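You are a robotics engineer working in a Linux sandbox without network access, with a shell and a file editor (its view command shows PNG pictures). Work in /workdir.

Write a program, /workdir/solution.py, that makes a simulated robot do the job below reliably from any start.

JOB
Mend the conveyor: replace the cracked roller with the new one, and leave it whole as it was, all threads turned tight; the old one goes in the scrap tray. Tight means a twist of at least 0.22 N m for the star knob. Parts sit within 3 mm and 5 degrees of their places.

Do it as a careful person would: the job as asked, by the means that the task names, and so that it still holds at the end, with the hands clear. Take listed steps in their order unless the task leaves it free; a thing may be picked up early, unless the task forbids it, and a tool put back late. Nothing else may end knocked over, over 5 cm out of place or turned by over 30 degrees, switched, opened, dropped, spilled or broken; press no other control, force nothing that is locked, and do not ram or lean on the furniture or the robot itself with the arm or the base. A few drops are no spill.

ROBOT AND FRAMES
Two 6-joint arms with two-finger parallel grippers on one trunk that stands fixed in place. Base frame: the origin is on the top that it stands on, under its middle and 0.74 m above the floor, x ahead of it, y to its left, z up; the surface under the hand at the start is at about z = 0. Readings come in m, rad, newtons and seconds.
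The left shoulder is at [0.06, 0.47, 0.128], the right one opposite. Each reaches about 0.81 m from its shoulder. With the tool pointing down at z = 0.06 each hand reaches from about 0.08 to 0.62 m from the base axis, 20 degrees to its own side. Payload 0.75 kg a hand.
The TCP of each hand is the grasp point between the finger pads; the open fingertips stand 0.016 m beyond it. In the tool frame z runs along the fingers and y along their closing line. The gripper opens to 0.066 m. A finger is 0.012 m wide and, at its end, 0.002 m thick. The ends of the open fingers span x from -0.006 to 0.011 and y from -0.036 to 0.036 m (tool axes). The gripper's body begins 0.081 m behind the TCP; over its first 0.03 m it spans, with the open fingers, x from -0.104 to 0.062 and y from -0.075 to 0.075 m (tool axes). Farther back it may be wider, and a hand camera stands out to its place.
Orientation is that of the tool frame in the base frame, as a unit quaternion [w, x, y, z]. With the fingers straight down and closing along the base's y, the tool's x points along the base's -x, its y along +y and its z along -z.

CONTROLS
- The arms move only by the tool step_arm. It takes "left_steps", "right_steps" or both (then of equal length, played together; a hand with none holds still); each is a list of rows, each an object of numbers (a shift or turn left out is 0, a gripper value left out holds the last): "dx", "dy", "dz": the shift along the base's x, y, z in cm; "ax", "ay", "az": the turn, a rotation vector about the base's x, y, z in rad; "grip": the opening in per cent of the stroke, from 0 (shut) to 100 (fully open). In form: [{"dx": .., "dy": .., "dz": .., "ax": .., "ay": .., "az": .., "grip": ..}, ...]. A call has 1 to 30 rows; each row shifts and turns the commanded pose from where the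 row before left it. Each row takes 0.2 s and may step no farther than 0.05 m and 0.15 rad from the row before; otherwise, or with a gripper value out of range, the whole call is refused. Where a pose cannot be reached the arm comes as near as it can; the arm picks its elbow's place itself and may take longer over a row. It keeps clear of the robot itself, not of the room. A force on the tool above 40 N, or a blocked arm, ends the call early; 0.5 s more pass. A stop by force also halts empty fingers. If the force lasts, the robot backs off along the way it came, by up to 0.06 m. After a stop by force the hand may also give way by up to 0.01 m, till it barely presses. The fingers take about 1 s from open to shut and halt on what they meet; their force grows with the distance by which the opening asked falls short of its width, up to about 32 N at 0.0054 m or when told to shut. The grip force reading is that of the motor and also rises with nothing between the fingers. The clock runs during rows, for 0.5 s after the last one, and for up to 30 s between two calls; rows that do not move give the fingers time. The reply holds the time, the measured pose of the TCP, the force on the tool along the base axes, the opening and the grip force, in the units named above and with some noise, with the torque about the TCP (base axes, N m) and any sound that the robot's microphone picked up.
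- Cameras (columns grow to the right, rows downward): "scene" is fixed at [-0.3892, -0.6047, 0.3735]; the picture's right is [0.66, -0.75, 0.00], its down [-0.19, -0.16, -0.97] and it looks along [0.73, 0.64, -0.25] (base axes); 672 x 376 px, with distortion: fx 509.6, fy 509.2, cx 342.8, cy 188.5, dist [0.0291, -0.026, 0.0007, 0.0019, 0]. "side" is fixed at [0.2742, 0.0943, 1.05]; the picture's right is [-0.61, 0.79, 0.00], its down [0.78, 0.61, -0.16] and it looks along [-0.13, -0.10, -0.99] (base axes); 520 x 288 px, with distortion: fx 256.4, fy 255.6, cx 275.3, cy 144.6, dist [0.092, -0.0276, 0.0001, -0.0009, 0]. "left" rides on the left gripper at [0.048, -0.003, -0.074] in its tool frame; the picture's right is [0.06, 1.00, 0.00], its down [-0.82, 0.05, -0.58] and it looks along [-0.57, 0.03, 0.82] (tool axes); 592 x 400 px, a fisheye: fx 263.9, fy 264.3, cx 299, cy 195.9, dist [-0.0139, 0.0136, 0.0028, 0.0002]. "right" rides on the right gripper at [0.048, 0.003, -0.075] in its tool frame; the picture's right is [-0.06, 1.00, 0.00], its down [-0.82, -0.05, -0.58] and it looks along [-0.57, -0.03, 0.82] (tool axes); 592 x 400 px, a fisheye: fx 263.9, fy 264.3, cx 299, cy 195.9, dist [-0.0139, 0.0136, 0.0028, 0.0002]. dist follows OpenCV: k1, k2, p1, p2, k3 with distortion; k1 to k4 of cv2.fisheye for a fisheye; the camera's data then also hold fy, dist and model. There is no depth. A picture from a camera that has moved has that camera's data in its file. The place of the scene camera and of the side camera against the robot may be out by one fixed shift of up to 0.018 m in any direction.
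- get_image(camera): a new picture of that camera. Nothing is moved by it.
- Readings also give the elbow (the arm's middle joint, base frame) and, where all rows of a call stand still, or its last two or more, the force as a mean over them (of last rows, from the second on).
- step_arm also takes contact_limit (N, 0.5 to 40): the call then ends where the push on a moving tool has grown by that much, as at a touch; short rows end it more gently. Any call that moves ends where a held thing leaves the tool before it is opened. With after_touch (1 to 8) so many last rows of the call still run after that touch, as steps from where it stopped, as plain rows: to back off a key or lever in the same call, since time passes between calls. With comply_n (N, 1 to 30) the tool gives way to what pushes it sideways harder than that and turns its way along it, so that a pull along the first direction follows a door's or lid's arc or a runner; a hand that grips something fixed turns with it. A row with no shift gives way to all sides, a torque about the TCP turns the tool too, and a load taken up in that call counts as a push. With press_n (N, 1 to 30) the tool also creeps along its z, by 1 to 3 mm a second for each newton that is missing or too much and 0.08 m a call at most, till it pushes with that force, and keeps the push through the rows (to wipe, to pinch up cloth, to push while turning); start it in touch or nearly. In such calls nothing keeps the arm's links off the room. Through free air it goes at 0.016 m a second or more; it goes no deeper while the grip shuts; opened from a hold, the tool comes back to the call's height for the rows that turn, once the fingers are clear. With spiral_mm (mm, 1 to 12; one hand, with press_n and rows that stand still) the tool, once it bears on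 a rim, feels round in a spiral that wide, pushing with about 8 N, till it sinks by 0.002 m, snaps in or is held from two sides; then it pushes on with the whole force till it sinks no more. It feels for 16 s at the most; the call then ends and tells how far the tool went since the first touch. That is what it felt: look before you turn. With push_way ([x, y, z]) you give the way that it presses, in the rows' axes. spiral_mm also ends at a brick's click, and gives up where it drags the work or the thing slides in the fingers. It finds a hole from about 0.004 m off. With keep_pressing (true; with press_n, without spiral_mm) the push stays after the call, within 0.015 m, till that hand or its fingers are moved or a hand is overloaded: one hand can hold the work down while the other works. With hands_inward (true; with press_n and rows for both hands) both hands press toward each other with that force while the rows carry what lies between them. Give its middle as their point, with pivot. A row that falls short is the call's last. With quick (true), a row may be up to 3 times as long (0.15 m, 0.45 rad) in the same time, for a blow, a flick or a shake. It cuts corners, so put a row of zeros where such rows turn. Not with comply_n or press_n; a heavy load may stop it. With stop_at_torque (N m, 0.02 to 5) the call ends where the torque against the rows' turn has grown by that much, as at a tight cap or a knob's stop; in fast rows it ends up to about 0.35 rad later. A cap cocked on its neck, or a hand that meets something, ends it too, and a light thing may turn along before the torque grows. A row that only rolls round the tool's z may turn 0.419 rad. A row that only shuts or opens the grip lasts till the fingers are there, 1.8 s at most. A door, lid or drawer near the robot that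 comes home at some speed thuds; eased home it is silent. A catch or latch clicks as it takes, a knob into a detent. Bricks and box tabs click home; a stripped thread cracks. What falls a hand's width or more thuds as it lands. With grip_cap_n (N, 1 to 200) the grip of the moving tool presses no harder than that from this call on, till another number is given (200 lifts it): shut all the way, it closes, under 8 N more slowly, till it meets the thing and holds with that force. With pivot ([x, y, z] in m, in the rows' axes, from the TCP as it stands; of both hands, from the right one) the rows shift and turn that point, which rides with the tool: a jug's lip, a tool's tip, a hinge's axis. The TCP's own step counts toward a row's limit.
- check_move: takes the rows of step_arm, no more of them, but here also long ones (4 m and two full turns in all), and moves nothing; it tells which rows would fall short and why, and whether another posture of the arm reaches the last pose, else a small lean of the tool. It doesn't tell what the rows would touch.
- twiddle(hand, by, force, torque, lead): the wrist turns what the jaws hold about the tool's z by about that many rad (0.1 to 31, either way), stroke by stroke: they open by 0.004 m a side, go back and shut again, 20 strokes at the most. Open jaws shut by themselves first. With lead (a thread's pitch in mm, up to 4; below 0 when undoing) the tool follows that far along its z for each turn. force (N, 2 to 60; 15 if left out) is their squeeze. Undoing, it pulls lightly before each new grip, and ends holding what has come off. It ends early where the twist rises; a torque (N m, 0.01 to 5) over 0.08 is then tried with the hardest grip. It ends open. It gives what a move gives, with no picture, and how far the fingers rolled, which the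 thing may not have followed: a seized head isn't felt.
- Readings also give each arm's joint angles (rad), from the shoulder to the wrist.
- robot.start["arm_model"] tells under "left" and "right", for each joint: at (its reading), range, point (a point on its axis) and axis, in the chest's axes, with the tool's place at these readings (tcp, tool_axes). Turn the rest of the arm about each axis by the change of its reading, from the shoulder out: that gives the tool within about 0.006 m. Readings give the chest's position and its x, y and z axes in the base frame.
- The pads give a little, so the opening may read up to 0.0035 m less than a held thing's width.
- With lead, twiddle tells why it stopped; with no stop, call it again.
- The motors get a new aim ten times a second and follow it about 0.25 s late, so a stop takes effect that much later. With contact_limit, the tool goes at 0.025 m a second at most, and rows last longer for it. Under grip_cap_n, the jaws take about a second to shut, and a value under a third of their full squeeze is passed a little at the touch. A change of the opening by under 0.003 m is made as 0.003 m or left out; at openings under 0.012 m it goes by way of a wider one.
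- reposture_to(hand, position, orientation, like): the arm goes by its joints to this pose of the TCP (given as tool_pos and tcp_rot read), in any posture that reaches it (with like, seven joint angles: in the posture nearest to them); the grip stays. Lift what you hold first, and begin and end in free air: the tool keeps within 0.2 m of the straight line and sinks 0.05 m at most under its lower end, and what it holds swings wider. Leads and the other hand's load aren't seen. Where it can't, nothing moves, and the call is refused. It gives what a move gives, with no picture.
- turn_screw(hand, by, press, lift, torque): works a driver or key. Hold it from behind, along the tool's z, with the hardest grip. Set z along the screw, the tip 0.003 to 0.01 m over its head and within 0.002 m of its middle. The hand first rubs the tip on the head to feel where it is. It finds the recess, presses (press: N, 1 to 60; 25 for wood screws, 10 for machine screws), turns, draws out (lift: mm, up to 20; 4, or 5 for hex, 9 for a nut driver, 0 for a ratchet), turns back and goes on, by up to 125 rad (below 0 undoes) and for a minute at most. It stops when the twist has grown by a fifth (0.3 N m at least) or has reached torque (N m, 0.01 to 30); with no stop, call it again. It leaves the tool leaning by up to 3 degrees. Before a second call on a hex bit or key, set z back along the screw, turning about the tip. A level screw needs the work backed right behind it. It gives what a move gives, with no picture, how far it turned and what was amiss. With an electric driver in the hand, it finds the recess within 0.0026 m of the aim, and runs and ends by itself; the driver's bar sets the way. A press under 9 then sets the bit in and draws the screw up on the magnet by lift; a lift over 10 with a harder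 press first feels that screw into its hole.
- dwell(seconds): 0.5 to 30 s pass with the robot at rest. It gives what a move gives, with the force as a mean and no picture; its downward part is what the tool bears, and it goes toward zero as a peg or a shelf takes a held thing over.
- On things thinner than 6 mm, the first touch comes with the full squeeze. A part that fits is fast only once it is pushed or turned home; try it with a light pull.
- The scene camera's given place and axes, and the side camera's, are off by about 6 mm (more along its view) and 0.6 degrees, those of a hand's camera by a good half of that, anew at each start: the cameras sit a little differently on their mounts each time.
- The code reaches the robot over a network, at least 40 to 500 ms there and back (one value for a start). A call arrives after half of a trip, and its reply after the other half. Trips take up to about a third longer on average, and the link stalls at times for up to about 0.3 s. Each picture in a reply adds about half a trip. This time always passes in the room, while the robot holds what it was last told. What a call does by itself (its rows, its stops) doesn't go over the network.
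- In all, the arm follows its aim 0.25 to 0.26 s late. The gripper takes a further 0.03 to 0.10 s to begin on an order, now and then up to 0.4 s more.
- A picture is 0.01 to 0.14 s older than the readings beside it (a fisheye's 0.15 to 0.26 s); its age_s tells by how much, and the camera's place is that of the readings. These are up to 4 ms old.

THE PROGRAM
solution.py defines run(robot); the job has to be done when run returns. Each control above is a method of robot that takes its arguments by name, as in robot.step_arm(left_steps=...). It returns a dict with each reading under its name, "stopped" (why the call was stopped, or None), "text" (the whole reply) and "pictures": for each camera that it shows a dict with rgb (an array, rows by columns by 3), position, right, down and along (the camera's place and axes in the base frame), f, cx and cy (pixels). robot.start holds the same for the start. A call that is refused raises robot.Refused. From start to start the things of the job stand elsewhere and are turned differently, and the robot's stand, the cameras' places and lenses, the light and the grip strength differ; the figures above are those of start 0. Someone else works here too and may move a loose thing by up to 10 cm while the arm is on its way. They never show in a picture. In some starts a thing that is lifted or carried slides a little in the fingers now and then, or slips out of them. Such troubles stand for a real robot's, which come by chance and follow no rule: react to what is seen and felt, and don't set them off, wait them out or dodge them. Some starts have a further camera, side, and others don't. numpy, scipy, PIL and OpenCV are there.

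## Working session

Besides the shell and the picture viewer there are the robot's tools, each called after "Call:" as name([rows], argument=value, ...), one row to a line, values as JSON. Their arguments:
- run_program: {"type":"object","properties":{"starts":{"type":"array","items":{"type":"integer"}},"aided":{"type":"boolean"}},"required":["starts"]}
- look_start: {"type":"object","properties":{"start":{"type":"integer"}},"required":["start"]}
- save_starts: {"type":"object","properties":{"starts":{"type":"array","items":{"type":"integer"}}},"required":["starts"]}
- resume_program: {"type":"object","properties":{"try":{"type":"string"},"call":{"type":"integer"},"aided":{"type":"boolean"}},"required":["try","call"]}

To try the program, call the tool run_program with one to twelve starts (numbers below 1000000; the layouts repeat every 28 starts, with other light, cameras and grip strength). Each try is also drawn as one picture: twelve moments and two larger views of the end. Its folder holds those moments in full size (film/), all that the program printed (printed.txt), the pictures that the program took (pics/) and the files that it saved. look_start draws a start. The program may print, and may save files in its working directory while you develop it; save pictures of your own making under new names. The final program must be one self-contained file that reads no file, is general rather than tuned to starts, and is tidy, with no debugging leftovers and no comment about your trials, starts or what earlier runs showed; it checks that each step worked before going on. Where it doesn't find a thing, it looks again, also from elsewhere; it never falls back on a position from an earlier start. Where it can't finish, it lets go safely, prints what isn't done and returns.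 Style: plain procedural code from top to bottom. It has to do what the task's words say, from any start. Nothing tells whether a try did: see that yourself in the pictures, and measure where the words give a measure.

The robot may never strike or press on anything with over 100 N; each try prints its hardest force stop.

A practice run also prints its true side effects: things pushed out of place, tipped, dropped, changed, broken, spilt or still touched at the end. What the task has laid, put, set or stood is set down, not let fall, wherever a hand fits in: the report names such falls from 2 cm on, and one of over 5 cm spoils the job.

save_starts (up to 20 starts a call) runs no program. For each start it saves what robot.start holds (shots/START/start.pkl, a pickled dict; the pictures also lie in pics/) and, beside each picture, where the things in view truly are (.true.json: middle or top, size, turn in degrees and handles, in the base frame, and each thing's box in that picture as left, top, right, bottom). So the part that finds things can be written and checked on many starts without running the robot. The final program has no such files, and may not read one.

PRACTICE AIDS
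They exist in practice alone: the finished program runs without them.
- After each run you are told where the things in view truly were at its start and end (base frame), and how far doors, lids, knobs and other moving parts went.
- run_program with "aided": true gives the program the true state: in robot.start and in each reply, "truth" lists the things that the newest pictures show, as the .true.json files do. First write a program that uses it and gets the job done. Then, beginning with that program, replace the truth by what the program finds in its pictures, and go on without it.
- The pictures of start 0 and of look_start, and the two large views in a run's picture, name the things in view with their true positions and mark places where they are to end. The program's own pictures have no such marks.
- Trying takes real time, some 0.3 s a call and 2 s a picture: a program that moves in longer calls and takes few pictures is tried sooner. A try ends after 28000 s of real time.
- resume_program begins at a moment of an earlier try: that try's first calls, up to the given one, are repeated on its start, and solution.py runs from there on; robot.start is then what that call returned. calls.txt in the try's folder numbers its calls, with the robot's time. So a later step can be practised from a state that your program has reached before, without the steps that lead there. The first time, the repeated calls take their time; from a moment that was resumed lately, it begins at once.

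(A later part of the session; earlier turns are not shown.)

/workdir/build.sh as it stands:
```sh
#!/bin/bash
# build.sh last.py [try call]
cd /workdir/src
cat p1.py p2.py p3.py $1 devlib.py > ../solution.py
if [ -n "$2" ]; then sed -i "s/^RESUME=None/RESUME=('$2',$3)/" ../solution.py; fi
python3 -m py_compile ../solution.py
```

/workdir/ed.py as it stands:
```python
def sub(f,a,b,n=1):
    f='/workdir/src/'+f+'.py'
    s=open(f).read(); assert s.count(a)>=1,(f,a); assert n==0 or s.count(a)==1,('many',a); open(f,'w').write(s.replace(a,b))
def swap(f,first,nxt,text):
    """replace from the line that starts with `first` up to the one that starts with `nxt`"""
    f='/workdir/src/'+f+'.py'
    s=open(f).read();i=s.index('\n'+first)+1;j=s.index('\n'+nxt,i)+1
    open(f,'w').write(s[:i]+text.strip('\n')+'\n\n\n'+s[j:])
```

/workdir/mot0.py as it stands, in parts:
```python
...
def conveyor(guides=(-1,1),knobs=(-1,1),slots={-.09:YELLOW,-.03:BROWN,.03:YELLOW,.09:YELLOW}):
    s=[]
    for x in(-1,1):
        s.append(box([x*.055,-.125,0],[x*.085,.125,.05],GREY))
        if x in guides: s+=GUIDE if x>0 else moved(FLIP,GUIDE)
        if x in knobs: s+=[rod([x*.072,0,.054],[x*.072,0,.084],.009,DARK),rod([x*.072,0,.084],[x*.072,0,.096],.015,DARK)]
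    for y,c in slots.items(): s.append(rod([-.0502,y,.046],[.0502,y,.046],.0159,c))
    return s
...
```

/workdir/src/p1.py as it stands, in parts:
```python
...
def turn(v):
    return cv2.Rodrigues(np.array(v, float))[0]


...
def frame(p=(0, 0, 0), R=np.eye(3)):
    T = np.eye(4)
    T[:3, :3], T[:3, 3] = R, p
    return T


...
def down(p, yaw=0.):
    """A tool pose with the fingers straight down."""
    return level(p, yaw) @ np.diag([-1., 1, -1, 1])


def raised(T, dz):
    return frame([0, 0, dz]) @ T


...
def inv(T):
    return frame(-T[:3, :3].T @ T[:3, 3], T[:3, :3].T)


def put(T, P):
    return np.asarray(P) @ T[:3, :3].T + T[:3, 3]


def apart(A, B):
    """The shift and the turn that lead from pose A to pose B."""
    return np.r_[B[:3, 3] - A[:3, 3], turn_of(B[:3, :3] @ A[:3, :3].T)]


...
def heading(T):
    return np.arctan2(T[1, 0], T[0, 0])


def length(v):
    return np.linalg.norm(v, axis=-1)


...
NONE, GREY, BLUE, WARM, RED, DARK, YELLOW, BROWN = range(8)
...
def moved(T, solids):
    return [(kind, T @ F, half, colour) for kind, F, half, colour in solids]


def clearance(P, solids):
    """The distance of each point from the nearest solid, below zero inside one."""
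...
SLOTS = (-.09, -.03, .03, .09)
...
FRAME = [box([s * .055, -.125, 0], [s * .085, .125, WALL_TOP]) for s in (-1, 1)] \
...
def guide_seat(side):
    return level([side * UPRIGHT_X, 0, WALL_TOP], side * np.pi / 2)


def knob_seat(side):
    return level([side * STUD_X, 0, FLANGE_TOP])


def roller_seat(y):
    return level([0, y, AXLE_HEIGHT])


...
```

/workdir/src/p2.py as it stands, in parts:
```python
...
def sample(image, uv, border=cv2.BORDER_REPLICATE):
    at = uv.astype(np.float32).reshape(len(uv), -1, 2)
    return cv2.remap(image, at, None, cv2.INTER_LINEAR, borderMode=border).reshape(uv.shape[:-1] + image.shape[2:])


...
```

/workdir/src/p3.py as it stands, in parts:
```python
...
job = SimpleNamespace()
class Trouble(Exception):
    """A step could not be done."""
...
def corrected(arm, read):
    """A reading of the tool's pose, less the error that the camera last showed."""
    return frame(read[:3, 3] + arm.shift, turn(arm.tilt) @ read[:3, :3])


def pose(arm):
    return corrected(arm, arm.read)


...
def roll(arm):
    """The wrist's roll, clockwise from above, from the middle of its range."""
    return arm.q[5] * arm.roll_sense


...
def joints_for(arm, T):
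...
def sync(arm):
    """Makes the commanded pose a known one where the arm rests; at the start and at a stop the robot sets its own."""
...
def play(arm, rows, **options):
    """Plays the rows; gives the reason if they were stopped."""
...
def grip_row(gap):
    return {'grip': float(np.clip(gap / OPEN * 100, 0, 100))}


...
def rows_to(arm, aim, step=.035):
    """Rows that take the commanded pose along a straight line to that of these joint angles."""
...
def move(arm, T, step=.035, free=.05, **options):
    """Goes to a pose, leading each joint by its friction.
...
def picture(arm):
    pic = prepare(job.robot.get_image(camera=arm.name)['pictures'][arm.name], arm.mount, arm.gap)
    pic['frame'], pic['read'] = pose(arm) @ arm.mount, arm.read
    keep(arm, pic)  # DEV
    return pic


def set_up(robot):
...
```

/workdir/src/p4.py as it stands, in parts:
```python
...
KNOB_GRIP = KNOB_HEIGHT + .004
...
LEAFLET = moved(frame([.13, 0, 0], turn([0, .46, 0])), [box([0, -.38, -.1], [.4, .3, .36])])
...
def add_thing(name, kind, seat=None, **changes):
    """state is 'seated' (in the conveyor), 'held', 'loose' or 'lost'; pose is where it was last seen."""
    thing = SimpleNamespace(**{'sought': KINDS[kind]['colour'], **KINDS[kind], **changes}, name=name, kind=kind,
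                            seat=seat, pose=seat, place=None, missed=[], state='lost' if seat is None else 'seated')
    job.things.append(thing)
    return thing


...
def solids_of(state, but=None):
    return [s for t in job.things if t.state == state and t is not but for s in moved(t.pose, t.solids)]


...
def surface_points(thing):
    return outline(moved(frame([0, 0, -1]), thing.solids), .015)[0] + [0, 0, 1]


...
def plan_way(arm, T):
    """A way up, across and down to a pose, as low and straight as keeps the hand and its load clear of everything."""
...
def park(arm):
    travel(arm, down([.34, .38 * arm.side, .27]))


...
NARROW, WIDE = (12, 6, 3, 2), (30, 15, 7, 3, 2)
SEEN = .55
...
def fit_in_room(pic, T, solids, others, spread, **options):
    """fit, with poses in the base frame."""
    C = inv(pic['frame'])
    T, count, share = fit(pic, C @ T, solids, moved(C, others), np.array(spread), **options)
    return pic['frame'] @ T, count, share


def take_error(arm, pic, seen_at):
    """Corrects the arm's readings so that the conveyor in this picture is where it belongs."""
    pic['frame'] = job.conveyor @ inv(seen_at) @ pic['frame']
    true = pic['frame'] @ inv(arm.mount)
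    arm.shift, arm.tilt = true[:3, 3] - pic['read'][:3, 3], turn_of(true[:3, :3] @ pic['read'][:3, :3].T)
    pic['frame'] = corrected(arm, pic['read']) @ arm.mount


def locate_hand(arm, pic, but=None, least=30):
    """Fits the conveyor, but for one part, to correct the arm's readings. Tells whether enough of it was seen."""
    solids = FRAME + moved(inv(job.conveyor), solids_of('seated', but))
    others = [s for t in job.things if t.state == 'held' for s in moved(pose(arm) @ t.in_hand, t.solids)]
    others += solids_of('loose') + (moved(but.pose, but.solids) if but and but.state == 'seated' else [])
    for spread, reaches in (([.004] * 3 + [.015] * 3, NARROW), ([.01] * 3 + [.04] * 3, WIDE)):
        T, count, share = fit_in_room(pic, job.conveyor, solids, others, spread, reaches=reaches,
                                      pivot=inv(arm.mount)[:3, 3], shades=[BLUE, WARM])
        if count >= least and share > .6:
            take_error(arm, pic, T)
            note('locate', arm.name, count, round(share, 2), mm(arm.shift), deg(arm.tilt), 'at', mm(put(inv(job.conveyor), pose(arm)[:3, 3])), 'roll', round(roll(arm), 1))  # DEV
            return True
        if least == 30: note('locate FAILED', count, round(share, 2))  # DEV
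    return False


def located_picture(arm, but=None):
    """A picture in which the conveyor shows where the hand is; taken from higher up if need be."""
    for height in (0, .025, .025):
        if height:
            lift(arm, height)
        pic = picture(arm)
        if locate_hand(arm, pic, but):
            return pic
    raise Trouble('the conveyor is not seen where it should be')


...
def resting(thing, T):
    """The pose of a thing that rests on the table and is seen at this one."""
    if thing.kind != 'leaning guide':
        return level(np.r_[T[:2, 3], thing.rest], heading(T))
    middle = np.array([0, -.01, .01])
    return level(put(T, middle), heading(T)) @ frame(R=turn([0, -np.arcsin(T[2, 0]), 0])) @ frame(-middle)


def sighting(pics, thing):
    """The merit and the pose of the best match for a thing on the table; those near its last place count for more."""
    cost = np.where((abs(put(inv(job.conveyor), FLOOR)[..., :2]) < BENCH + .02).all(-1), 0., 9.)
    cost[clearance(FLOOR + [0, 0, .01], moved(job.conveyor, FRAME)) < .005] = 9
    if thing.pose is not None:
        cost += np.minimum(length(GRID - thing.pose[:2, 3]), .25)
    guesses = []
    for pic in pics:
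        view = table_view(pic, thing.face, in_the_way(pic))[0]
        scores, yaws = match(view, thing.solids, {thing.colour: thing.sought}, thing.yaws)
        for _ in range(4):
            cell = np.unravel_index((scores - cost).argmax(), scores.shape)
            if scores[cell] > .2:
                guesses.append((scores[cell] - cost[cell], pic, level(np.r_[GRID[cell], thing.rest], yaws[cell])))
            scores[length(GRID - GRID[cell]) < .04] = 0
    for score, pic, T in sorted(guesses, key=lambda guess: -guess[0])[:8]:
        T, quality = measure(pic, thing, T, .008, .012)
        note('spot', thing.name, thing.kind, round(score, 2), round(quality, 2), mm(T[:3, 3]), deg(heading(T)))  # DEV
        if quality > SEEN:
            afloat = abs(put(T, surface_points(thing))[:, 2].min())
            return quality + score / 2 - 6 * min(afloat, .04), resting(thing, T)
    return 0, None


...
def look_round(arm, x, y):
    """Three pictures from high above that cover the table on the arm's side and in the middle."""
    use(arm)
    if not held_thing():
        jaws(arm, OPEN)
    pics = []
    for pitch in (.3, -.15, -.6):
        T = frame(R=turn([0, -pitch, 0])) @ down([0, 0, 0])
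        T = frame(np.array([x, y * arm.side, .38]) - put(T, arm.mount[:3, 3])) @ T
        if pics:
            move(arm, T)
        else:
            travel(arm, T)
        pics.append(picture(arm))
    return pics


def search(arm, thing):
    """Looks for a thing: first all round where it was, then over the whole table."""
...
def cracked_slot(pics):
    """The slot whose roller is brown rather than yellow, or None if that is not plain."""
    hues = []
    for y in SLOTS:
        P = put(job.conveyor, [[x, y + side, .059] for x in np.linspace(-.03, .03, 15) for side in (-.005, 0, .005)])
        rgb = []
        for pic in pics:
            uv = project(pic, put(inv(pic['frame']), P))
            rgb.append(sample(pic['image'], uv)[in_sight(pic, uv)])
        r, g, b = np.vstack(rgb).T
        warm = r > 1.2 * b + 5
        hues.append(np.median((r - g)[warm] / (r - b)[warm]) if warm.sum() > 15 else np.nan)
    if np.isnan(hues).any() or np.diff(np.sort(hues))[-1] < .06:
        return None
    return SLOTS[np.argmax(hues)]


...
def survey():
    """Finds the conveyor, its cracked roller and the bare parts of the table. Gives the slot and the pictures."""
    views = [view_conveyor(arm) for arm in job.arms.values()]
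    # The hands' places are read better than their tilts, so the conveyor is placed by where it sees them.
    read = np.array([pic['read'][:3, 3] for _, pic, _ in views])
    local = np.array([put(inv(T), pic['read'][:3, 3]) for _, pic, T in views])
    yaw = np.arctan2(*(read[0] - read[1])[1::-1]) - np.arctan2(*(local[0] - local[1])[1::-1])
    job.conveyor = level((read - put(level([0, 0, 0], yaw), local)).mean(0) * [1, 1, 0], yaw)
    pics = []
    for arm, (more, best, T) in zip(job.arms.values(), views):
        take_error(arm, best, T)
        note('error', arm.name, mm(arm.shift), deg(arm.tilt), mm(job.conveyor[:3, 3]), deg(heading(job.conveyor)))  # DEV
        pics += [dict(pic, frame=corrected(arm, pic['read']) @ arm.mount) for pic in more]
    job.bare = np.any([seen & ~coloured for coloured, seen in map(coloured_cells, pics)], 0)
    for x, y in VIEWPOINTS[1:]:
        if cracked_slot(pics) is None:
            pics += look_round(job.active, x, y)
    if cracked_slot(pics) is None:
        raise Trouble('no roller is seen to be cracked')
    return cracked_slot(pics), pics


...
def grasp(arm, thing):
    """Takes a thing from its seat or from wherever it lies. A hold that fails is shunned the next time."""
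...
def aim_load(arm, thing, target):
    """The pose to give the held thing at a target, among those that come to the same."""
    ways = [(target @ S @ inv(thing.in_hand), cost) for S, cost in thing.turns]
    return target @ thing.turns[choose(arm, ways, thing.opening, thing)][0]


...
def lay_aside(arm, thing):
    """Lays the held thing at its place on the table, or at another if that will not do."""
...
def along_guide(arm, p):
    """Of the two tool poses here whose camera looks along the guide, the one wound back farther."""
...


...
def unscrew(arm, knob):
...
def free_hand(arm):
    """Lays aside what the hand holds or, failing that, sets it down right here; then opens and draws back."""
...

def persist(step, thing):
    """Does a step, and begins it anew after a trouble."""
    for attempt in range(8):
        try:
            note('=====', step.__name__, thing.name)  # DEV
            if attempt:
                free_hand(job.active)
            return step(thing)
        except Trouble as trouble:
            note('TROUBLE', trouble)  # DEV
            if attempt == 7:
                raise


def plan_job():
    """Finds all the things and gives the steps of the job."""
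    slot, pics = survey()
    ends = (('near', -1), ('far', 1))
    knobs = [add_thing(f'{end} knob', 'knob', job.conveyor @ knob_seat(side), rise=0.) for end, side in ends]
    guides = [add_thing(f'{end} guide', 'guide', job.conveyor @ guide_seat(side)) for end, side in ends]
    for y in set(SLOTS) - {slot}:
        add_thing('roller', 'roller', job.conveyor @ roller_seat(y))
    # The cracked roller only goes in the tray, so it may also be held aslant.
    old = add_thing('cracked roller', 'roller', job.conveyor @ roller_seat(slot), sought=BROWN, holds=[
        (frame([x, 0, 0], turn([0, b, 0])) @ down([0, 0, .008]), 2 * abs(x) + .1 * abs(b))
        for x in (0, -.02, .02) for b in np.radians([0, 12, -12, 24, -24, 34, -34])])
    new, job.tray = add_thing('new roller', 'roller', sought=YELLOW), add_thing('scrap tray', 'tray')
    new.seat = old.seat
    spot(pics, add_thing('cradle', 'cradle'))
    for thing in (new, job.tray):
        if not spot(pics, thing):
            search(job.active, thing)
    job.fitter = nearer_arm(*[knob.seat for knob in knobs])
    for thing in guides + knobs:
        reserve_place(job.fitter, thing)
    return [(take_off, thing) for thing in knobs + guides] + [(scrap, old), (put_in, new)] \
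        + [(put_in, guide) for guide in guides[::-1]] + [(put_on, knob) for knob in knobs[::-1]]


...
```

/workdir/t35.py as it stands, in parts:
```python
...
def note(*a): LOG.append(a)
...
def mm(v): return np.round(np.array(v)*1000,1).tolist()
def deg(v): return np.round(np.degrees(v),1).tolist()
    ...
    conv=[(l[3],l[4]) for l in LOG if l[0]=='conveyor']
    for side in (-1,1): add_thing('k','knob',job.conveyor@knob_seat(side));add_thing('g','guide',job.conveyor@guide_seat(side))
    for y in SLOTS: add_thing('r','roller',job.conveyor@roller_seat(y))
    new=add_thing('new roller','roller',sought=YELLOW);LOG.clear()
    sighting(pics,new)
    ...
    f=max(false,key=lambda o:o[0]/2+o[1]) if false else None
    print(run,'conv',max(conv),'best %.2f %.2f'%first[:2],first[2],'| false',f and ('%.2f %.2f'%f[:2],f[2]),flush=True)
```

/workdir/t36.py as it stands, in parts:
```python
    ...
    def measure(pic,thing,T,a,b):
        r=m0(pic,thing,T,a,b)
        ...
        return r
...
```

```bash
cd /workdir && ls shots | head -50 | tr '\n' ' '; ls shots/0 shots/0/pics; python3 - <<'EOF'
import json,glob,numpy as np
f=sorted(glob.glob('/workdir/shots/0/pics/*scene*.true.json'))[0]
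print(open(f).read()[:3000])
EOF
```

```text
0 1 10 11 12 13 14 15 16 17 18 19 2 20 21 22 23 24 25 26 27 3 4 5 6 7 8 9 shots/0:
pics
start.pkl

shots/0/pics:
000_left.json
000_left.png
000_left.true.json
000_right.json
000_right.png
000_right.true.json
000_scene.json
000_scene.png
000_scene.true.json
000_side.json
000_side.png
000_side.true.json
{"time_s": 0.0, "things": [{"name": "yellow roller", "centre": [0.23, 0.07, 0.046], "size": [0.032, 0.128, 0.032], "yaw": -90.0, "tilt": 0, "foot_top_z": [0.03, 0.062], "box": [274, 231, 313, 247]}, {"name": "yellow roller", "centre": [0.23, 0.01, 0.046], "size": [0.032, 0.128, 0.032], "yaw": -90.0, "tilt": 0, "foot_top_z": [0.03, 0.062], "box": [300, 238, 335, 257]}, {"name": "new roller", "centre": [0.205, -0.339, 0.016], "size": [0.032, 0.128, 0.032], "yaw": -60.0, "tilt": 0, "foot_top_z": [0.0, 0.032], "box": [473, 314, 505, 376]}, {"name": "yellow roller", "centre": [0.23, -0.11, 0.046], "size": [0.032, 0.128, 0.032], "yaw": -90.0, "tilt": 0, "foot_top_z": [0.03, 0.062], "box": [350, 253, 390, 284]}, {"name": "side guide", "centre": [0.3, -0.02, 0.063], "size": [0.25, 0.03, 0.026], "yaw": -90.0, "tilt": 0, "foot_top_z": [0.05, 0.076], "box": [295, 220, 411, 264]}, {"name": "side guide", "centre": [0.16, -0.02, 0.063], "size": [0.25, 0.03, 0.026], "yaw": 90.0, "tilt": 0, "foot_top_z": [0.05, 0.076], "box": [237, 233, 358, 292]}, {"name": "star knob", "centre": [0.302, -0.021, 0.075], "size": [0.032, 0.032, 0.042], "yaw": -90.0, "tilt": 0, "foot_top_z": [0.054, 0.096], "box": [340, 218, 358, 235]}, {"name": "star knob", "centre": [0.158, -0.021, 0.075], "size": [0.032, 0.032, 0.042], "yaw": -90.0, "tilt": 0, "foot_top_z": [0.054, 0.096], "box": [281, 238, 301, 268]}, {"name": "cracked roller", "centre": [0.23, -0.05, 0.046],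 "size": [0.032, 0.128, 0.032], "yaw": -90.0, "tilt": 0, "foot_top_z": [0.03, 0.062], "box": [322, 245, 362, 266]}, {"name": "scrap", "top": [0.36, 0.293, 0.004], "size": [0.174, 0.094], "yaw": -60.0}, {"name": "scrap tray", "centre": [0.36, 0.293, 0.018], "size": [0.18, 0.1, 0.035], "yaw": -60.0, "tilt": 0, "foot_top_z": [0.0, 0.035], "box": [218, 206, 304, 236]}, {"name": "leaflet", "centre": [0.523, -0.06, 0.133], "size": [0.42, 0.193, 0.265], "yaw": -90.0, "tilt": 0, "foot_top_z": [0.0, 0.265], "box": [328, 110, 546, 286]}]}
```

```bash
cd /workdir && python3 - <<'EOF'
import json,glob,numpy as np
for s in range(28):
    th={}
    for f in glob.glob(f'/workdir/shots/{s}/pics/*.true.json'):
        for t in json.load(open(f))['things']: th.setdefault(t['name'],{})[tuple(t.get('centre',t.get('top')))]=t
    k=sorted(th['star knob']);a,b=np.array(k[0][:2]),np.array(k[-1][:2]);c=(a+b)/2;x=(b-a)/np.linalg.norm(b-a);y=np.array([-x[1],x[0]])
    loc=lambda n:[np.round([(np.array(p[:2])-c)@x*1000,(np.array(p[:2])-c)@y*1000]).tolist() for p in th.get(n,{})][:1]
    L=list(th['leaflet'].values())[0]
    print(s,np.round(c,3),round(np.degrees(np.arctan2(x[1],x[0]))),'leaf',loc('leaflet'),L['size'],L['yaw'],'roller',loc('new roller'),'tray',loc('scrap tray'))
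EOF
```

```text
0 [ 0.23  -0.021] 0 leaf [[293.0, -39.0]] [0.42, 0.193, 0.265] -90.0 roller [[-25.0, -318.0]] tray [[130.0, 314.0]]
1 [ 0.28  -0.121] 0 leaf [[321.0, 30.0]] [0.42, 0.193, 0.265] -90.0 roller [[136.0, -206.0]] tray [[-43.0, 289.0]]
2 [ 0.23  -0.121] 0 leaf [[305.0, -93.0]] [0.42, 0.193, 0.265] -96.0 roller [[143.0, 35.0]] tray [[-2.0, 280.0]]
3 [ 0.18  -0.071] 0 leaf [[264.0, -79.0]] [0.42, 0.193, 0.265] -104.0 roller [[-139.0, -185.0]] tray [[60.0, 266.0]]
4 [ 0.18  -0.021] 0 leaf [[287.0, -63.0]] [0.42, 0.193, 0.265] -93.0 roller [[-125.0, -173.0]] tray [[66.0, 275.0]]
5 [ 0.18  -0.121] 0 leaf [[250.0, -109.0]] [0.42, 0.193, 0.265] -91.0 roller [[21.0, -169.0]] tray [[62.0, 286.0]]
6 [0.18  0.029] 0 leaf [[250.0, -89.0]] [0.42, 0.193, 0.265] -93.0 roller [[62.0, -297.0]] tray [[55.0, 322.0]]Traceback (most recent call last):
  File "<stdin>", line 8, in <module>
KeyError: 'leaflet'
```

```bash
cd /workdir && python3 - <<'EOF'
import json,glob,numpy as np
for s in range(28):
    th={}
    for f in glob.glob(f'/workdir/shots/{s}/pics/*.true.json'):
        for t in json.load(open(f))['things']: th.setdefault(t['name'],{})[tuple(t.get('centre',t.get('top')))]=t
    if len(th.get('star knob',[]))<2 or 'leaflet' not in th: continue
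    k=sorted(th['star knob']);a,b=np.array(k[0][:2]),np.array(k[-1][:2]);c=(a+b)/2;x=(b-a)/np.linalg.norm(b-a);y=np.array([-x[1],x[0]])
    loc=lambda n:[np.round([(np.array(p[:2])-c)@x*1000,(np.array(p[:2])-c)@y*1000]).tolist() for p in th.get(n,{})][:1]
    L=list(th['leaflet'].values())[0]
    print(s,np.round(c,3),round(np.degrees(np.arctan2(x[1],x[0]))),'leaf',loc('leaflet'),L['yaw'],'roller',loc('new roller'),'tray',loc('scrap tray'))
EOF
```

```text
0 [ 0.23  -0.021] 0 leaf [[293.0, -39.0]] -90.0 roller [[-25.0, -318.0]] tray [[130.0, 314.0]]
1 [ 0.28  -0.121] 0 leaf [[321.0, 30.0]] -90.0 roller [[136.0, -206.0]] tray [[-43.0, 289.0]]
2 [ 0.23  -0.121] 0 leaf [[305.0, -93.0]] -96.0 roller [[143.0, 35.0]] tray [[-2.0, 280.0]]
3 [ 0.18  -0.071] 0 leaf [[264.0, -79.0]] -104.0 roller [[-139.0, -185.0]] tray [[60.0, 266.0]]
4 [ 0.18  -0.021] 0 leaf [[287.0, -63.0]] -93.0 roller [[-125.0, -173.0]] tray [[66.0, 275.0]]
5 [ 0.18  -0.121] 0 leaf [[250.0, -109.0]] -91.0 roller [[21.0, -169.0]] tray [[62.0, 286.0]]
6 [0.18  0.029] 0 leaf [[250.0, -89.0]] -93.0 roller [[62.0, -297.0]] tray [[55.0, 322.0]]
8 [0.28  0.079] 0 leaf [[268.0, 45.0]] -91.0 roller [[80.0, -181.0]] tray [[-30.0, 322.0]]
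9 [ 0.33  -0.071] 0 leaf [[277.0, -89.0]] -84.0 roller [[21.0, -305.0]] tray [[-50.0, 303.0]]
10 [ 0.28  -0.071] 0 leaf [[310.0, -36.0]] -87.0 roller [[150.0, -67.0]] tray [[63.0, 327.0]]
11 [ 0.18  -0.021] 0 leaf [[266.0, -130.0]] -93.0 roller [[122.0, -49.0]] tray [[88.0, 232.0]]
12 [ 0.33  -0.121] 0 leaf [[302.0, -77.0]] -91.0 roller [[153.0, -73.0]] tray [[-27.0, 286.0]]
13 [ 0.28  -0.021] 0 leaf [[284.0, 25.0]] -95.0 roller [[19.0, -166.0]] tray [[84.0, 248.0]]
14 [0.23  0.029] 0 leaf [[274.0, -85.0]] -93.0 roller [[52.0, -185.0]] tray [[169.0, 271.0]]
15 [ 0.28  -0.021] 0 leaf [[267.0, -27.0]] -91.0 roller [[-29.0, -298.0]] tray [[30.0, 332.0]]
16 [ 0.18  -0.071] 0 leaf [[272.0, -10.0]] -88.0 roller [[30.0, -344.0]] tray [[-12.0, 261.0]]
17 [0.28  0.029] 0 leaf [[265.0, 15.0]] -91.0 roller [[94.0, -335.0]] tray [[49.0, 321.0]]
18 [ 0.28  -0.021] 0 leaf [[284.0, -142.0]] -83.0 roller [[-174.0, -260.0]] tray [[120.0, 249.0]]
19 [0.28  0.029] 0 leaf [[291.0, 23.0]] -84.0 roller [[-138.0, -16.0]] tray [[65.0, 327.0]]
20 [0.18  0.029] 0 leaf [[264.0, -103.0]] -75.0 roller [[6.0, -309.0]] tray [[163.0, 269.0]]
21 [ 0.18  -0.121] 0 leaf [[291.0, -36.0]] -94.0 roller [[-48.0, -152.0]] tray []
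22 [0.23  0.029] 0 leaf [[246.0, -89.0]] -93.0 roller [[25.0, -356.0]] tray [[29.0, 325.0]]
23 [ 0.18  -0.021] 0 leaf [[270.0, -42.0]] -90.0 roller [[-176.0, -178.0]] tray [[-43.0, 262.0]]
24 [0.33  0.079] 0 leaf [[306.0, -3.0]] -86.0 roller [[-166.0, -201.0]] tray [[47.0, 255.0]]
25 [ 0.33  -0.021] 0 leaf [[229.0, -111.0]] -96.0 roller [[-211.0, -147.0]] tray [[-42.0, 238.0]]
26 [0.33  0.079] 0 leaf [[236.0, -149.0]] -88.0 roller [[57.0, -309.0]] tray [[58.0, 330.0]]
27 [ 0.23  -0.121] 0 leaf [[241.0, -63.0]] -94.0 roller [[-152.0, -21.0]] tray [[187.0, 271.0]]
```

```bash
cd /workdir && python3 - <<'EOF'
from ed import *
swap('p4','def locate_hand(','def located_picture(','''
def see_conveyor(arm, pic, but, least):
    """The pose at which the conveyor, but for one part, appears; None if fewer outline points than least are met."""
    solids = FRAME + moved(inv(job.conveyor), solids_of('seated', but))
    others = [s for t in job.things if t.state == 'held' for s in moved(pose(arm) @ t.in_hand, t.solids)]
    others += solids_of('loose') + (moved(but.pose, but.solids) if but and but.state == 'seated' else [])
    for spread, reaches in (([.004] * 3 + [.015] * 3, NARROW), ([.01] * 3 + [.04] * 3, WIDE)):
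        T, count, share = fit_in_room(pic, job.conveyor, solids, others, spread, reaches=reaches,
                                      pivot=inv(arm.mount)[:3, 3], shades=[BLUE, WARM])
        job.seen = count, round(share, 2)  # DEV
        if count >= least and share > .6:
            return T
        if least == 30: note('locate FAILED', count, round(share, 2))  # DEV
    return None


def locate_hand(arm, pic, but=None, least=30):
    """Corrects the arm's readings by the conveyor. Tells whether enough of it was seen."""
    T = see_conveyor(arm, pic, but, least)
    if T is not None:
        take_error(arm, pic, T)
        note('locate', arm.name, *job.seen, mm(arm.shift), deg(arm.tilt), 'at', mm(put(inv(job.conveyor), pose(arm)[:3, 3])), 'roll', round(roll(arm), 1))  # DEV
    return T is not None


def aligned(arm, pic):
    """The picture, placed by the conveyor if that is in view."""
    T = see_conveyor(arm, pic, None, 100)
    return pic if T is None else dict(pic, frame=job.conveyor @ inv(T) @ pic['frame'])
''')
sub('p4','''    for score, pic, T in sorted(guesses, key=lambda guess: -guess[0])[:8]:
        T, quality = measure(pic, thing, T, .008, .012)
        note('spot', thing.name, thing.kind, round(score, 2), round(quality, 2), mm(T[:3, 3]), deg(heading(T)))  # DEV
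        if quality > SEEN:
            afloat = abs(put(T, surface_points(thing))[:, 2].min())
            return quality + score / 2 - 6 * min(afloat, .04), resting(thing, T)
    return 0, None
''','''    best = 0, None
    for score, pic, T in sorted(guesses, key=lambda guess: -guess[0])[:8]:
        if best[0] > .85 + score / 2:
            break
        T, quality = measure(pic, thing, T, .008, .012)
        note('spot', thing.name, thing.kind, round(score, 2), round(quality, 2), mm(T[:3, 3]), deg(heading(T)))  # DEV
        afloat = abs(put(T, surface_points(thing))[:, 2].min())
        merit = quality + score / 2 - 6 * min(afloat, .04)
        # The parts are also printed on the leaflet, so in its place only a very good match counts.
        printed = merit < 1.05 and clearance(T[:3, 3], moved(job.conveyor, LEAFLET)) < -.025
        if quality > SEEN and merit > best[0] and not printed:
            best = merit, resting(thing, T)
    return best
''')
sub('p4','''        pics.append(picture(arm))
    return pics
''','''        pics.append(picture(arm) if job.conveyor is None else aligned(arm, picture(arm)))
    return pics
''')
sub('p4','''    pics = []
    for arm, (more, best, T) in zip(job.arms.values(), views):''','''    for end, side in (('near', -1), ('far', 1)):
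        add_thing(f'{end} knob', 'knob', job.conveyor @ knob_seat(side), rise=0.)
        add_thing(f'{end} guide', 'guide', job.conveyor @ guide_seat(side))
    rollers, pics = [add_thing('roller', 'roller', job.conveyor @ roller_seat(y)) for y in SLOTS], []
    for arm, (more, best, T) in zip(job.arms.values(), views):''')
sub('p4','''        pics += [dict(pic, frame=corrected(arm, pic['read']) @ arm.mount) for pic in more]''','''        pics += [aligned(arm, dict(pic, frame=corrected(arm, pic['read']) @ arm.mount)) for pic in more]''')
sub('p4','''    return cracked_slot(pics), pics
''','''    return rollers[cracked_slot(pics)], pics
''')
sub('p4','''"""Finds the conveyor, its cracked roller and the bare parts of the table. Gives the slot and the pictures."""''','''"""Finds the conveyor, its parts and the bare parts of the table. Gives the cracked roller and the pictures."""''')
sub('p4','''    return SLOTS[np.argmax(hues)]''','''    return np.argmax(hues)''')
sub('p4','''"""The slot whose roller is brown rather than yellow, or None if that is not plain."""''','''"""The number of the slot whose roller is brown rather than yellow, or None if that is not plain."""''')
sub('p4','''    slot, pics = survey()
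    ends = (('near', -1), ('far', 1))
    knobs = [add_thing(f'{end} knob', 'knob', job.conveyor @ knob_seat(side), rise=0.) for end, side in ends]
    guides = [add_thing(f'{end} guide', 'guide', job.conveyor @ guide_seat(side)) for end, side in ends]
    for y in set(SLOTS) - {slot}:
        add_thing('roller', 'roller', job.conveyor @ roller_seat(y))
    # The cracked roller only goes in the tray, so it may also be held aslant.
    old = add_thing('cracked roller', 'roller', job.conveyor @ roller_seat(slot), sought=BROWN, holds=[
        (frame([x, 0, 0], turn([0, b, 0])) @ down([0, 0, .008]), 2 * abs(x) + .1 * abs(b))
        for x in (0, -.02, .02) for b in np.radians([0, 12, -12, 24, -24, 34, -34])])
''','''    old, pics = survey()
    knobs, guides = [[t for t in job.things if t.kind == kind] for kind in ('knob', 'guide')]
    old.name, old.sought = 'cracked roller', BROWN
    # It only goes in the tray, so it may also be held aslant.
    old.holds = [(frame([x, 0, 0], turn([0, b, 0])) @ down([0, 0, .008]), 2 * abs(x) + .1 * abs(b))
                 for x in (0, -.02, .02) for b in np.radians([0, 12, -12, 24, -24, 34, -34])]
''')
EOF
python3 - <<'EOF'
s=open('/workdir/t35.py').read()
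s=s.replace("""    for side in (-1,1): add_thing('k','knob',job.conveyor@knob_seat(side));add_thing('g','guide',job.conveyor@guide_seat(side))
    for y in SLOTS: add_thing('r','roller',job.conveyor@roller_seat(y))
""","")
s=s.replace("print(run,'conv',max(conv),","print(run,'slot',round(put(inv(job.conveyor),slot.seat[:3,3])[1],2),")
open('/workdir/t35.py','w').write(s)
EOF
(python3 t35.py 036 > v/b.txt 2>&1 &  python3 t35.py 032 > v/c.txt 2>&1; wait); cat v/c.txt >> v/b.txt; cat v/b.txt | sed 's/np.float64//g;s/np.float32//g'; cat src/x1.py src/x2.py src/x3.py src/x4.py src/x7.py
```

```text
036_start168 slot -0.03 best 0.96 1.00 [-25, -321, 14] | false ('0.44 0.53', [287, -176, 12])
036_start169 slot -0.03 best 0.92 0.95 [140, -210, 12] | false ('0.63 0.46', [335, 45, 14])
036_start170 slot -0.03 best 0.93 1.00 [145, 35, 12] | false ('0.69 0.37', [305, -96, 15])
036_start171 slot -0.03 best 0.80 0.82 [-138, -197, 23] | false ('0.44 0.51', [204, -208, 13])
036_start172 slot -0.03 best 0.97 0.99 [-125, -171, 1] | false ('0.55 0.38', [274, -42, 10])
036_start173 slot -0.03 best 1.00 0.97 [21, -171, 11] | false ('0.62 0.28', [227, -110, 15])
036_start174 slot -0.03 best 0.99 1.00 [65, -303, 9] | false ('0.58 0.42', [231, -65, 13])
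036_start175 slot -0.03 best 0.97 0.99 [73, -190, 13] | false ('0.57 0.23', [273, -129, 14])
036_start176 slot -0.03 best 0.87 1.00 [84, -182, 14] | false ('0.67 0.35', [267, 25, 16])
036_start177 slot -0.03 best 0.94 0.90 [25, -311, 10] | false ('0.68 0.39', [291, -94, 16])
036_start178 slot -0.03 best 0.89 0.96 [151, -68, 16] | false ('0.53 0.57', [292, -216, 16])
036_start179 slot -0.03 best 1.00 0.95 [125, -45, 7] | false ('0.60 0.54', [251, -118, 24])
032_start144 slot -0.03 best 0.96 0.99 [-123, -174, 7] | false ('0.56 0.45', [275, -41, 25])
032_start146 slot -0.03 best 0.98 1.00 [67, -300, 0] | false ('0.57 0.40', [232, -63, 12])
032_start150 slot -0.03 best 0.87 0.95 [151, -68, 16] | false ('0.64 0.47', [325, -28, 14])
032_start152 slot -0.03 best 0.95 0.98 [147, -75, 22] | false ('0.65 0.36', [320, -82, 17])
032_start154 slot -0.03 best 0.96 0.99 [56, -187, 10] | false ('0.59 0.28', [267, -137, 21])
032_start156 slot -0.03 best 0.96 0.99 [33, -353, 6] | false ('0.63 0.54', [260, 10, 22])
032_start157 slot -0.03 best 0.95 0.94 [93, -340, 15] | false None
032_start159 slot -0.03 best 0.95 0.91 [-140, -12, 9] | false ('0.55 0.41', [298, -20, 15])
032_start160 slot -0.03 best 0.95 1.00 [6, -312, 12] | false ('0.53 0.57', [270, -305, 17])
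032_start162 slot -0.03 best 0.92 0.99 [27, -365, 11] | false ('0.60 0.34', [244, -132, 14])
032_start163 slot -0.03 best 0.97 0.87 [-177, -180, 16] | false ('0.42 0.52', [248, -179, 12])
032_start167 slot -0.03 best 0.93 0.96 [-153, -21, 14] | false ('0.55 0.58', [191, -199, 18])
def survey_pose(arm, pitch):
    T = turned([0, -pitch, 0], np.zeros(3)) @ down([0, 0, 0])
    return frame(np.array([.17, .2 * arm.side, .38]) - T[:3, :3] @ arm.mount[:3, 3]) @ T
def run(robot):
    set_up(robot)
    L,R=job.arms['left'],job.arms['right']
    move(L,down([.28,.42,.25]))
    for arm in (R,L):
        for pitch in (0,.42,-.55):
            move(arm,survey_pose(arm,pitch));note(arm.name,pitch,mm(apart(pose(arm),survey_pose(arm,pitch))[:3]),arm.q.round(2));picture(arm)
        move(arm,down([.28,.42*arm.side,.25]))
    if abs(robot.start['left_tool_pos'][1]-.1212)<.0005 and abs(robot.start['right_tool_pos'][1]+.1755)<.0005:
        move(R,down([.25,-.08,.2],np.pi/2));jaws(R,.04)
        T=turned([-1.25,0,0],np.zeros(3))@down([0,0,0],-np.pi/2)
        move(L,frame([.25,.12,.26])@T);picture(L)
        move(R,down([.25,-.08,.15],np.pi/2));picture(L)
        move(R,down([.25,-.08,.15],0));picture(L)
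        move(R,down([.25,-.08,.2],0));picture(L)

def sync(arm):
    q=np.insert(arm.q,2,0.)
    T=forward(arm,arm.q+arm.sag)[0]
    x,y,z,w=Rotation.from_matrix(T[:3,:3]).as_quat()
    before=arm.q;t=job.reply['time']
    r=job.robot.reposture_to(hand=arm.name,position=T[:3,3].tolist(),orientation=[w,x,y,z],like=q.tolist())
    take_readings(r);arm.aim=before+arm.sag
    note('sync',round(r['time']-t,1),np.round((arm.q-before)*1e3,1),r['text'].split('\n')[-2:])
def show(arm,s): note(s,'aim-q',np.round((arm.aim-arm.q)*1e3).astype(int),'sag',np.round(arm.sag*1e3).astype(int),'play',np.round(arm.play*1e3).astype(int),mm(arm.read[:3,3]),round(arm.q[5],2),arm.force)
def run(robot):
    set_up(robot)
    L,R=job.arms['left'],job.arms['right']
    sync(R);sync(L)
    move(L,down([.25,.38,.24]))
    for p in ([.35,-.02,.17],[.16,-.02,.17],[.05,-.2,.1]):
        T=down(p,0)
        move(R,raised(T,.05));show(R,'above')
        settle(R,T);show(R,'settled')
        relax(R);show(R,'relaxed')
        for a in (2.8,0,-2.8,0,2.8,-2.8,2.8,0):
            T0,J=forward(R,R.aim);sg=np.sign(J[3:,5]@T0[:3,2])
            play(R,roll_rows(R,(a-R.aim[5])*sg));show(R,'rolled')
        # decaying swing
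        for rep in range(2):
            base=R.aim.copy();rows=[];A=forward(R,base)[0]
            for k,s in enumerate([2,-1.7,1.45,-1.2,1,-.8,.6,0]):
                B=forward(R,base+s*PLAY*(1 if rep else -1))[0];rows+=[row(apart(A,B)),row(np.zeros(6))];A=B
            play(R,rows);show(R,'swung')
        robot.dwell(seconds=5);play(R,[row(np.zeros(6))]);show(R,'dwelt')
        sync(R);show(R,'synced')
        move(R,raised(T,.06))

def run(robot):
    set_up(robot)
    arm=job.arms['right']
    sync(arm);move(arm,down([.15,-.3,.2]));sync(arm)
    import time
    out=[]
    for z in (.04,.13):
      for yaw in np.radians([0,45,90,135,-45,-90,-135]):
        for x in np.arange(-.16,.17,.04):
            way=[forward(arm,arm.aim)[0],down([x,-.28,.2],yaw/2),down([x,-.28,z],yaw)]+[down([x,y,z],yaw) for y in np.arange(-.26,.005,.01)]
            t=time.time()
            r=robot.check_move(right_steps=[row(apart(a,b)) for a,b in zip(way,way[1:])])
            out.append((z,yaw,x,r['text']))
            if len(out)<3: print(round(time.time()-t,2),r.keys(),r['text'][:1500])
    _pk.dump(out,open('probe.pkl','wb'))

def run(robot):
    set_up(robot)
    arm=job.arms['right']
    sync(arm);move(arm,down([.3,-.35,.2]));sync(arm)
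    out=[]
    for z in (.024,.05,.09,.14):
      for az in np.radians([0,40,90]):
        for yaw in np.radians([0,30,60,90,120,150,-30,-60,-90,-120,-150]):
            def at(r,z,y): return down([.06+r*np.cos(az),-.47+r*np.sin(az),z],az+y)
            way=[forward(arm,arm.aim)[0],at(.3,.2,yaw/2),at(.3,z,yaw)]+[at(r,z,yaw) for r in np.arange(.26,.075,-.007)]
            r=robot.check_move(right_steps=[row(apart(a,b)) for a,b in zip(way,way[1:])])
            out.append((z,az,yaw,r['text'],{k:v for k,v in r.items() if k not in ('text','pictures')}))
    _pk.dump(out,open('probe.pkl','wb'))
# fault injection: drop the far guide off the conveyor's end, several times
def inject(thing,k):
    arm=job.fitter
    rs=np.random.RandomState(int(abs(job.conveyor[:2,3].sum())*1e6)%100000+k)
    for _ in range(200):
        target=job.conveyor@level([rs.uniform(-.08,.08),arm.side*(.125+rs.uniform(.005,.09)),rs.uniform(.075,.095)],np.pi/2+rs.uniform(-.35,.35))
        if room_for([raised(target,-target[2,3]+.002)],surface_points(thing),solids_of('loose',thing)+ROBOT)[0]>.015: break
    travel(arm,target@inv(thing.in_hand));note('INJECT drop',mm(put(inv(job.conveyor),target[:3,3])),deg(heading(target)))
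    play(arm,[grip_row(.012)])
    thing.state,thing.pose='lost',pose(arm)@thing.in_hand
def again(k):
    def step(t):
        if k not in _done:
            grasp(job.fitter,t);_done.append(k);inject(t,k)
        take_off(t)
    return step
_done=[]
_plan_job=plan_job
def plan_job():
    s=_plan_job();g=s[3][1]
    return [s[1]]+[(again(k),g) for k in range(2)]+[(put_in,g)]
```

```bash
cd /workdir && cat > src/x8.py <<'EOF'
# fault injection: a knob is let go at a random moment of its way between its seat and its place
def drop_on_way(arm,thing,T,rs):
    sync(arm);way=plan_way(arm,T);marks=[pose(arm)]+way
    cost=np.array([length(apart(a,b)[:3])/.025+length(apart(a,b)[3:])/.13+3 for a,b in zip(marks,marks[1:])])
    cost[0]*=.5;i=rs.choice(len(way),p=cost/cost.sum())
    for F in way[:i]: move(arm,F,.025)
    rows=rows_to(arm,joints_for(arm,way[i])+arm.sag,.025);k=rs.randint(len(rows))
    rows=rows[:k+2];rows[k]=dict(rows[k],**grip_row(arm.gap+.006))
    play(arm,rows);sync(arm)
    thing.state,thing.pose='lost',pose(arm)@thing.in_hand
    note('INJECT drop',thing.name,'leg',i,'of',len(way),mm(put(inv(job.conveyor),thing.pose[:3,3])))
    raise Trouble('injected')
_done=[]
def cycle(k):
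    def step(t):
        arm=job.fitter
        if k not in _done:
            rs=np.random.RandomState(int(abs(job.conveyor[:2,3].sum())*1e6)%100000+k)
            if t.state=='seated':
                unscrew(arm,t);_done.append(k)
                drop_on_way(arm,t,raised(aim_load(arm,t,t.place),.055)@inv(t.in_hand),rs)
            grasp(arm,t);_done.append(k)
            drop_on_way(arm,t,along_guide(arm,put(t.seat,[0,0,KNOB_GRIP+.045])),rs)
        if t.state=='lost': search(arm,t)
        note('FOUND',t.name,t.kind,t.state,mm(put(inv(job.conveyor),t.pose[:3,3])),[(x['centre'],x['tilt']) for x in job.robot.truth if x['name']=='star knob'])
        if t.state=='seated': return
        grasp(arm,t);lay_aside(arm,t);note('RECOVERED',t.name)
    return step
def run(robot):
    set_up(robot)
    job.conveyor, job.things, job.active = None, [], job.arms['right']
    s=plan_job();bad=[]
    for k in range(4):
        t=s[k%2][1]
        if t.name in bad: continue
        try: persist(cycle(k),t)
        except Trouble as e:
            note('NOT RECOVERED',t.name,e,[(mm(put(inv(job.conveyor),x['centre'])),x['tilt']) for x in job.robot.truth if x['name']=='star knob']);bad.append(t.name);free_hand(job.active)
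    park(job.active)
EOF
python3 - <<'EOF'
from ed import *
s=open('/workdir/src/x8.py').read()
s=s.replace("def run(robot):","""def persist(step, thing):
    for attempt in range(6):
        try:
            if attempt: free_hand(job.active)
            return step(thing)
        except Trouble as trouble:
            note('TROUBLE', trouble)
            if attempt == 5 or 'not found' in str(trouble): raise
VIEWPOINTS=VIEWPOINTS[:1]
def run(robot):""")
open('/workdir/src/x8.py','w').write(s)
EOF
./build.sh "p4.py x8.py"
```

```text
(no output)
```

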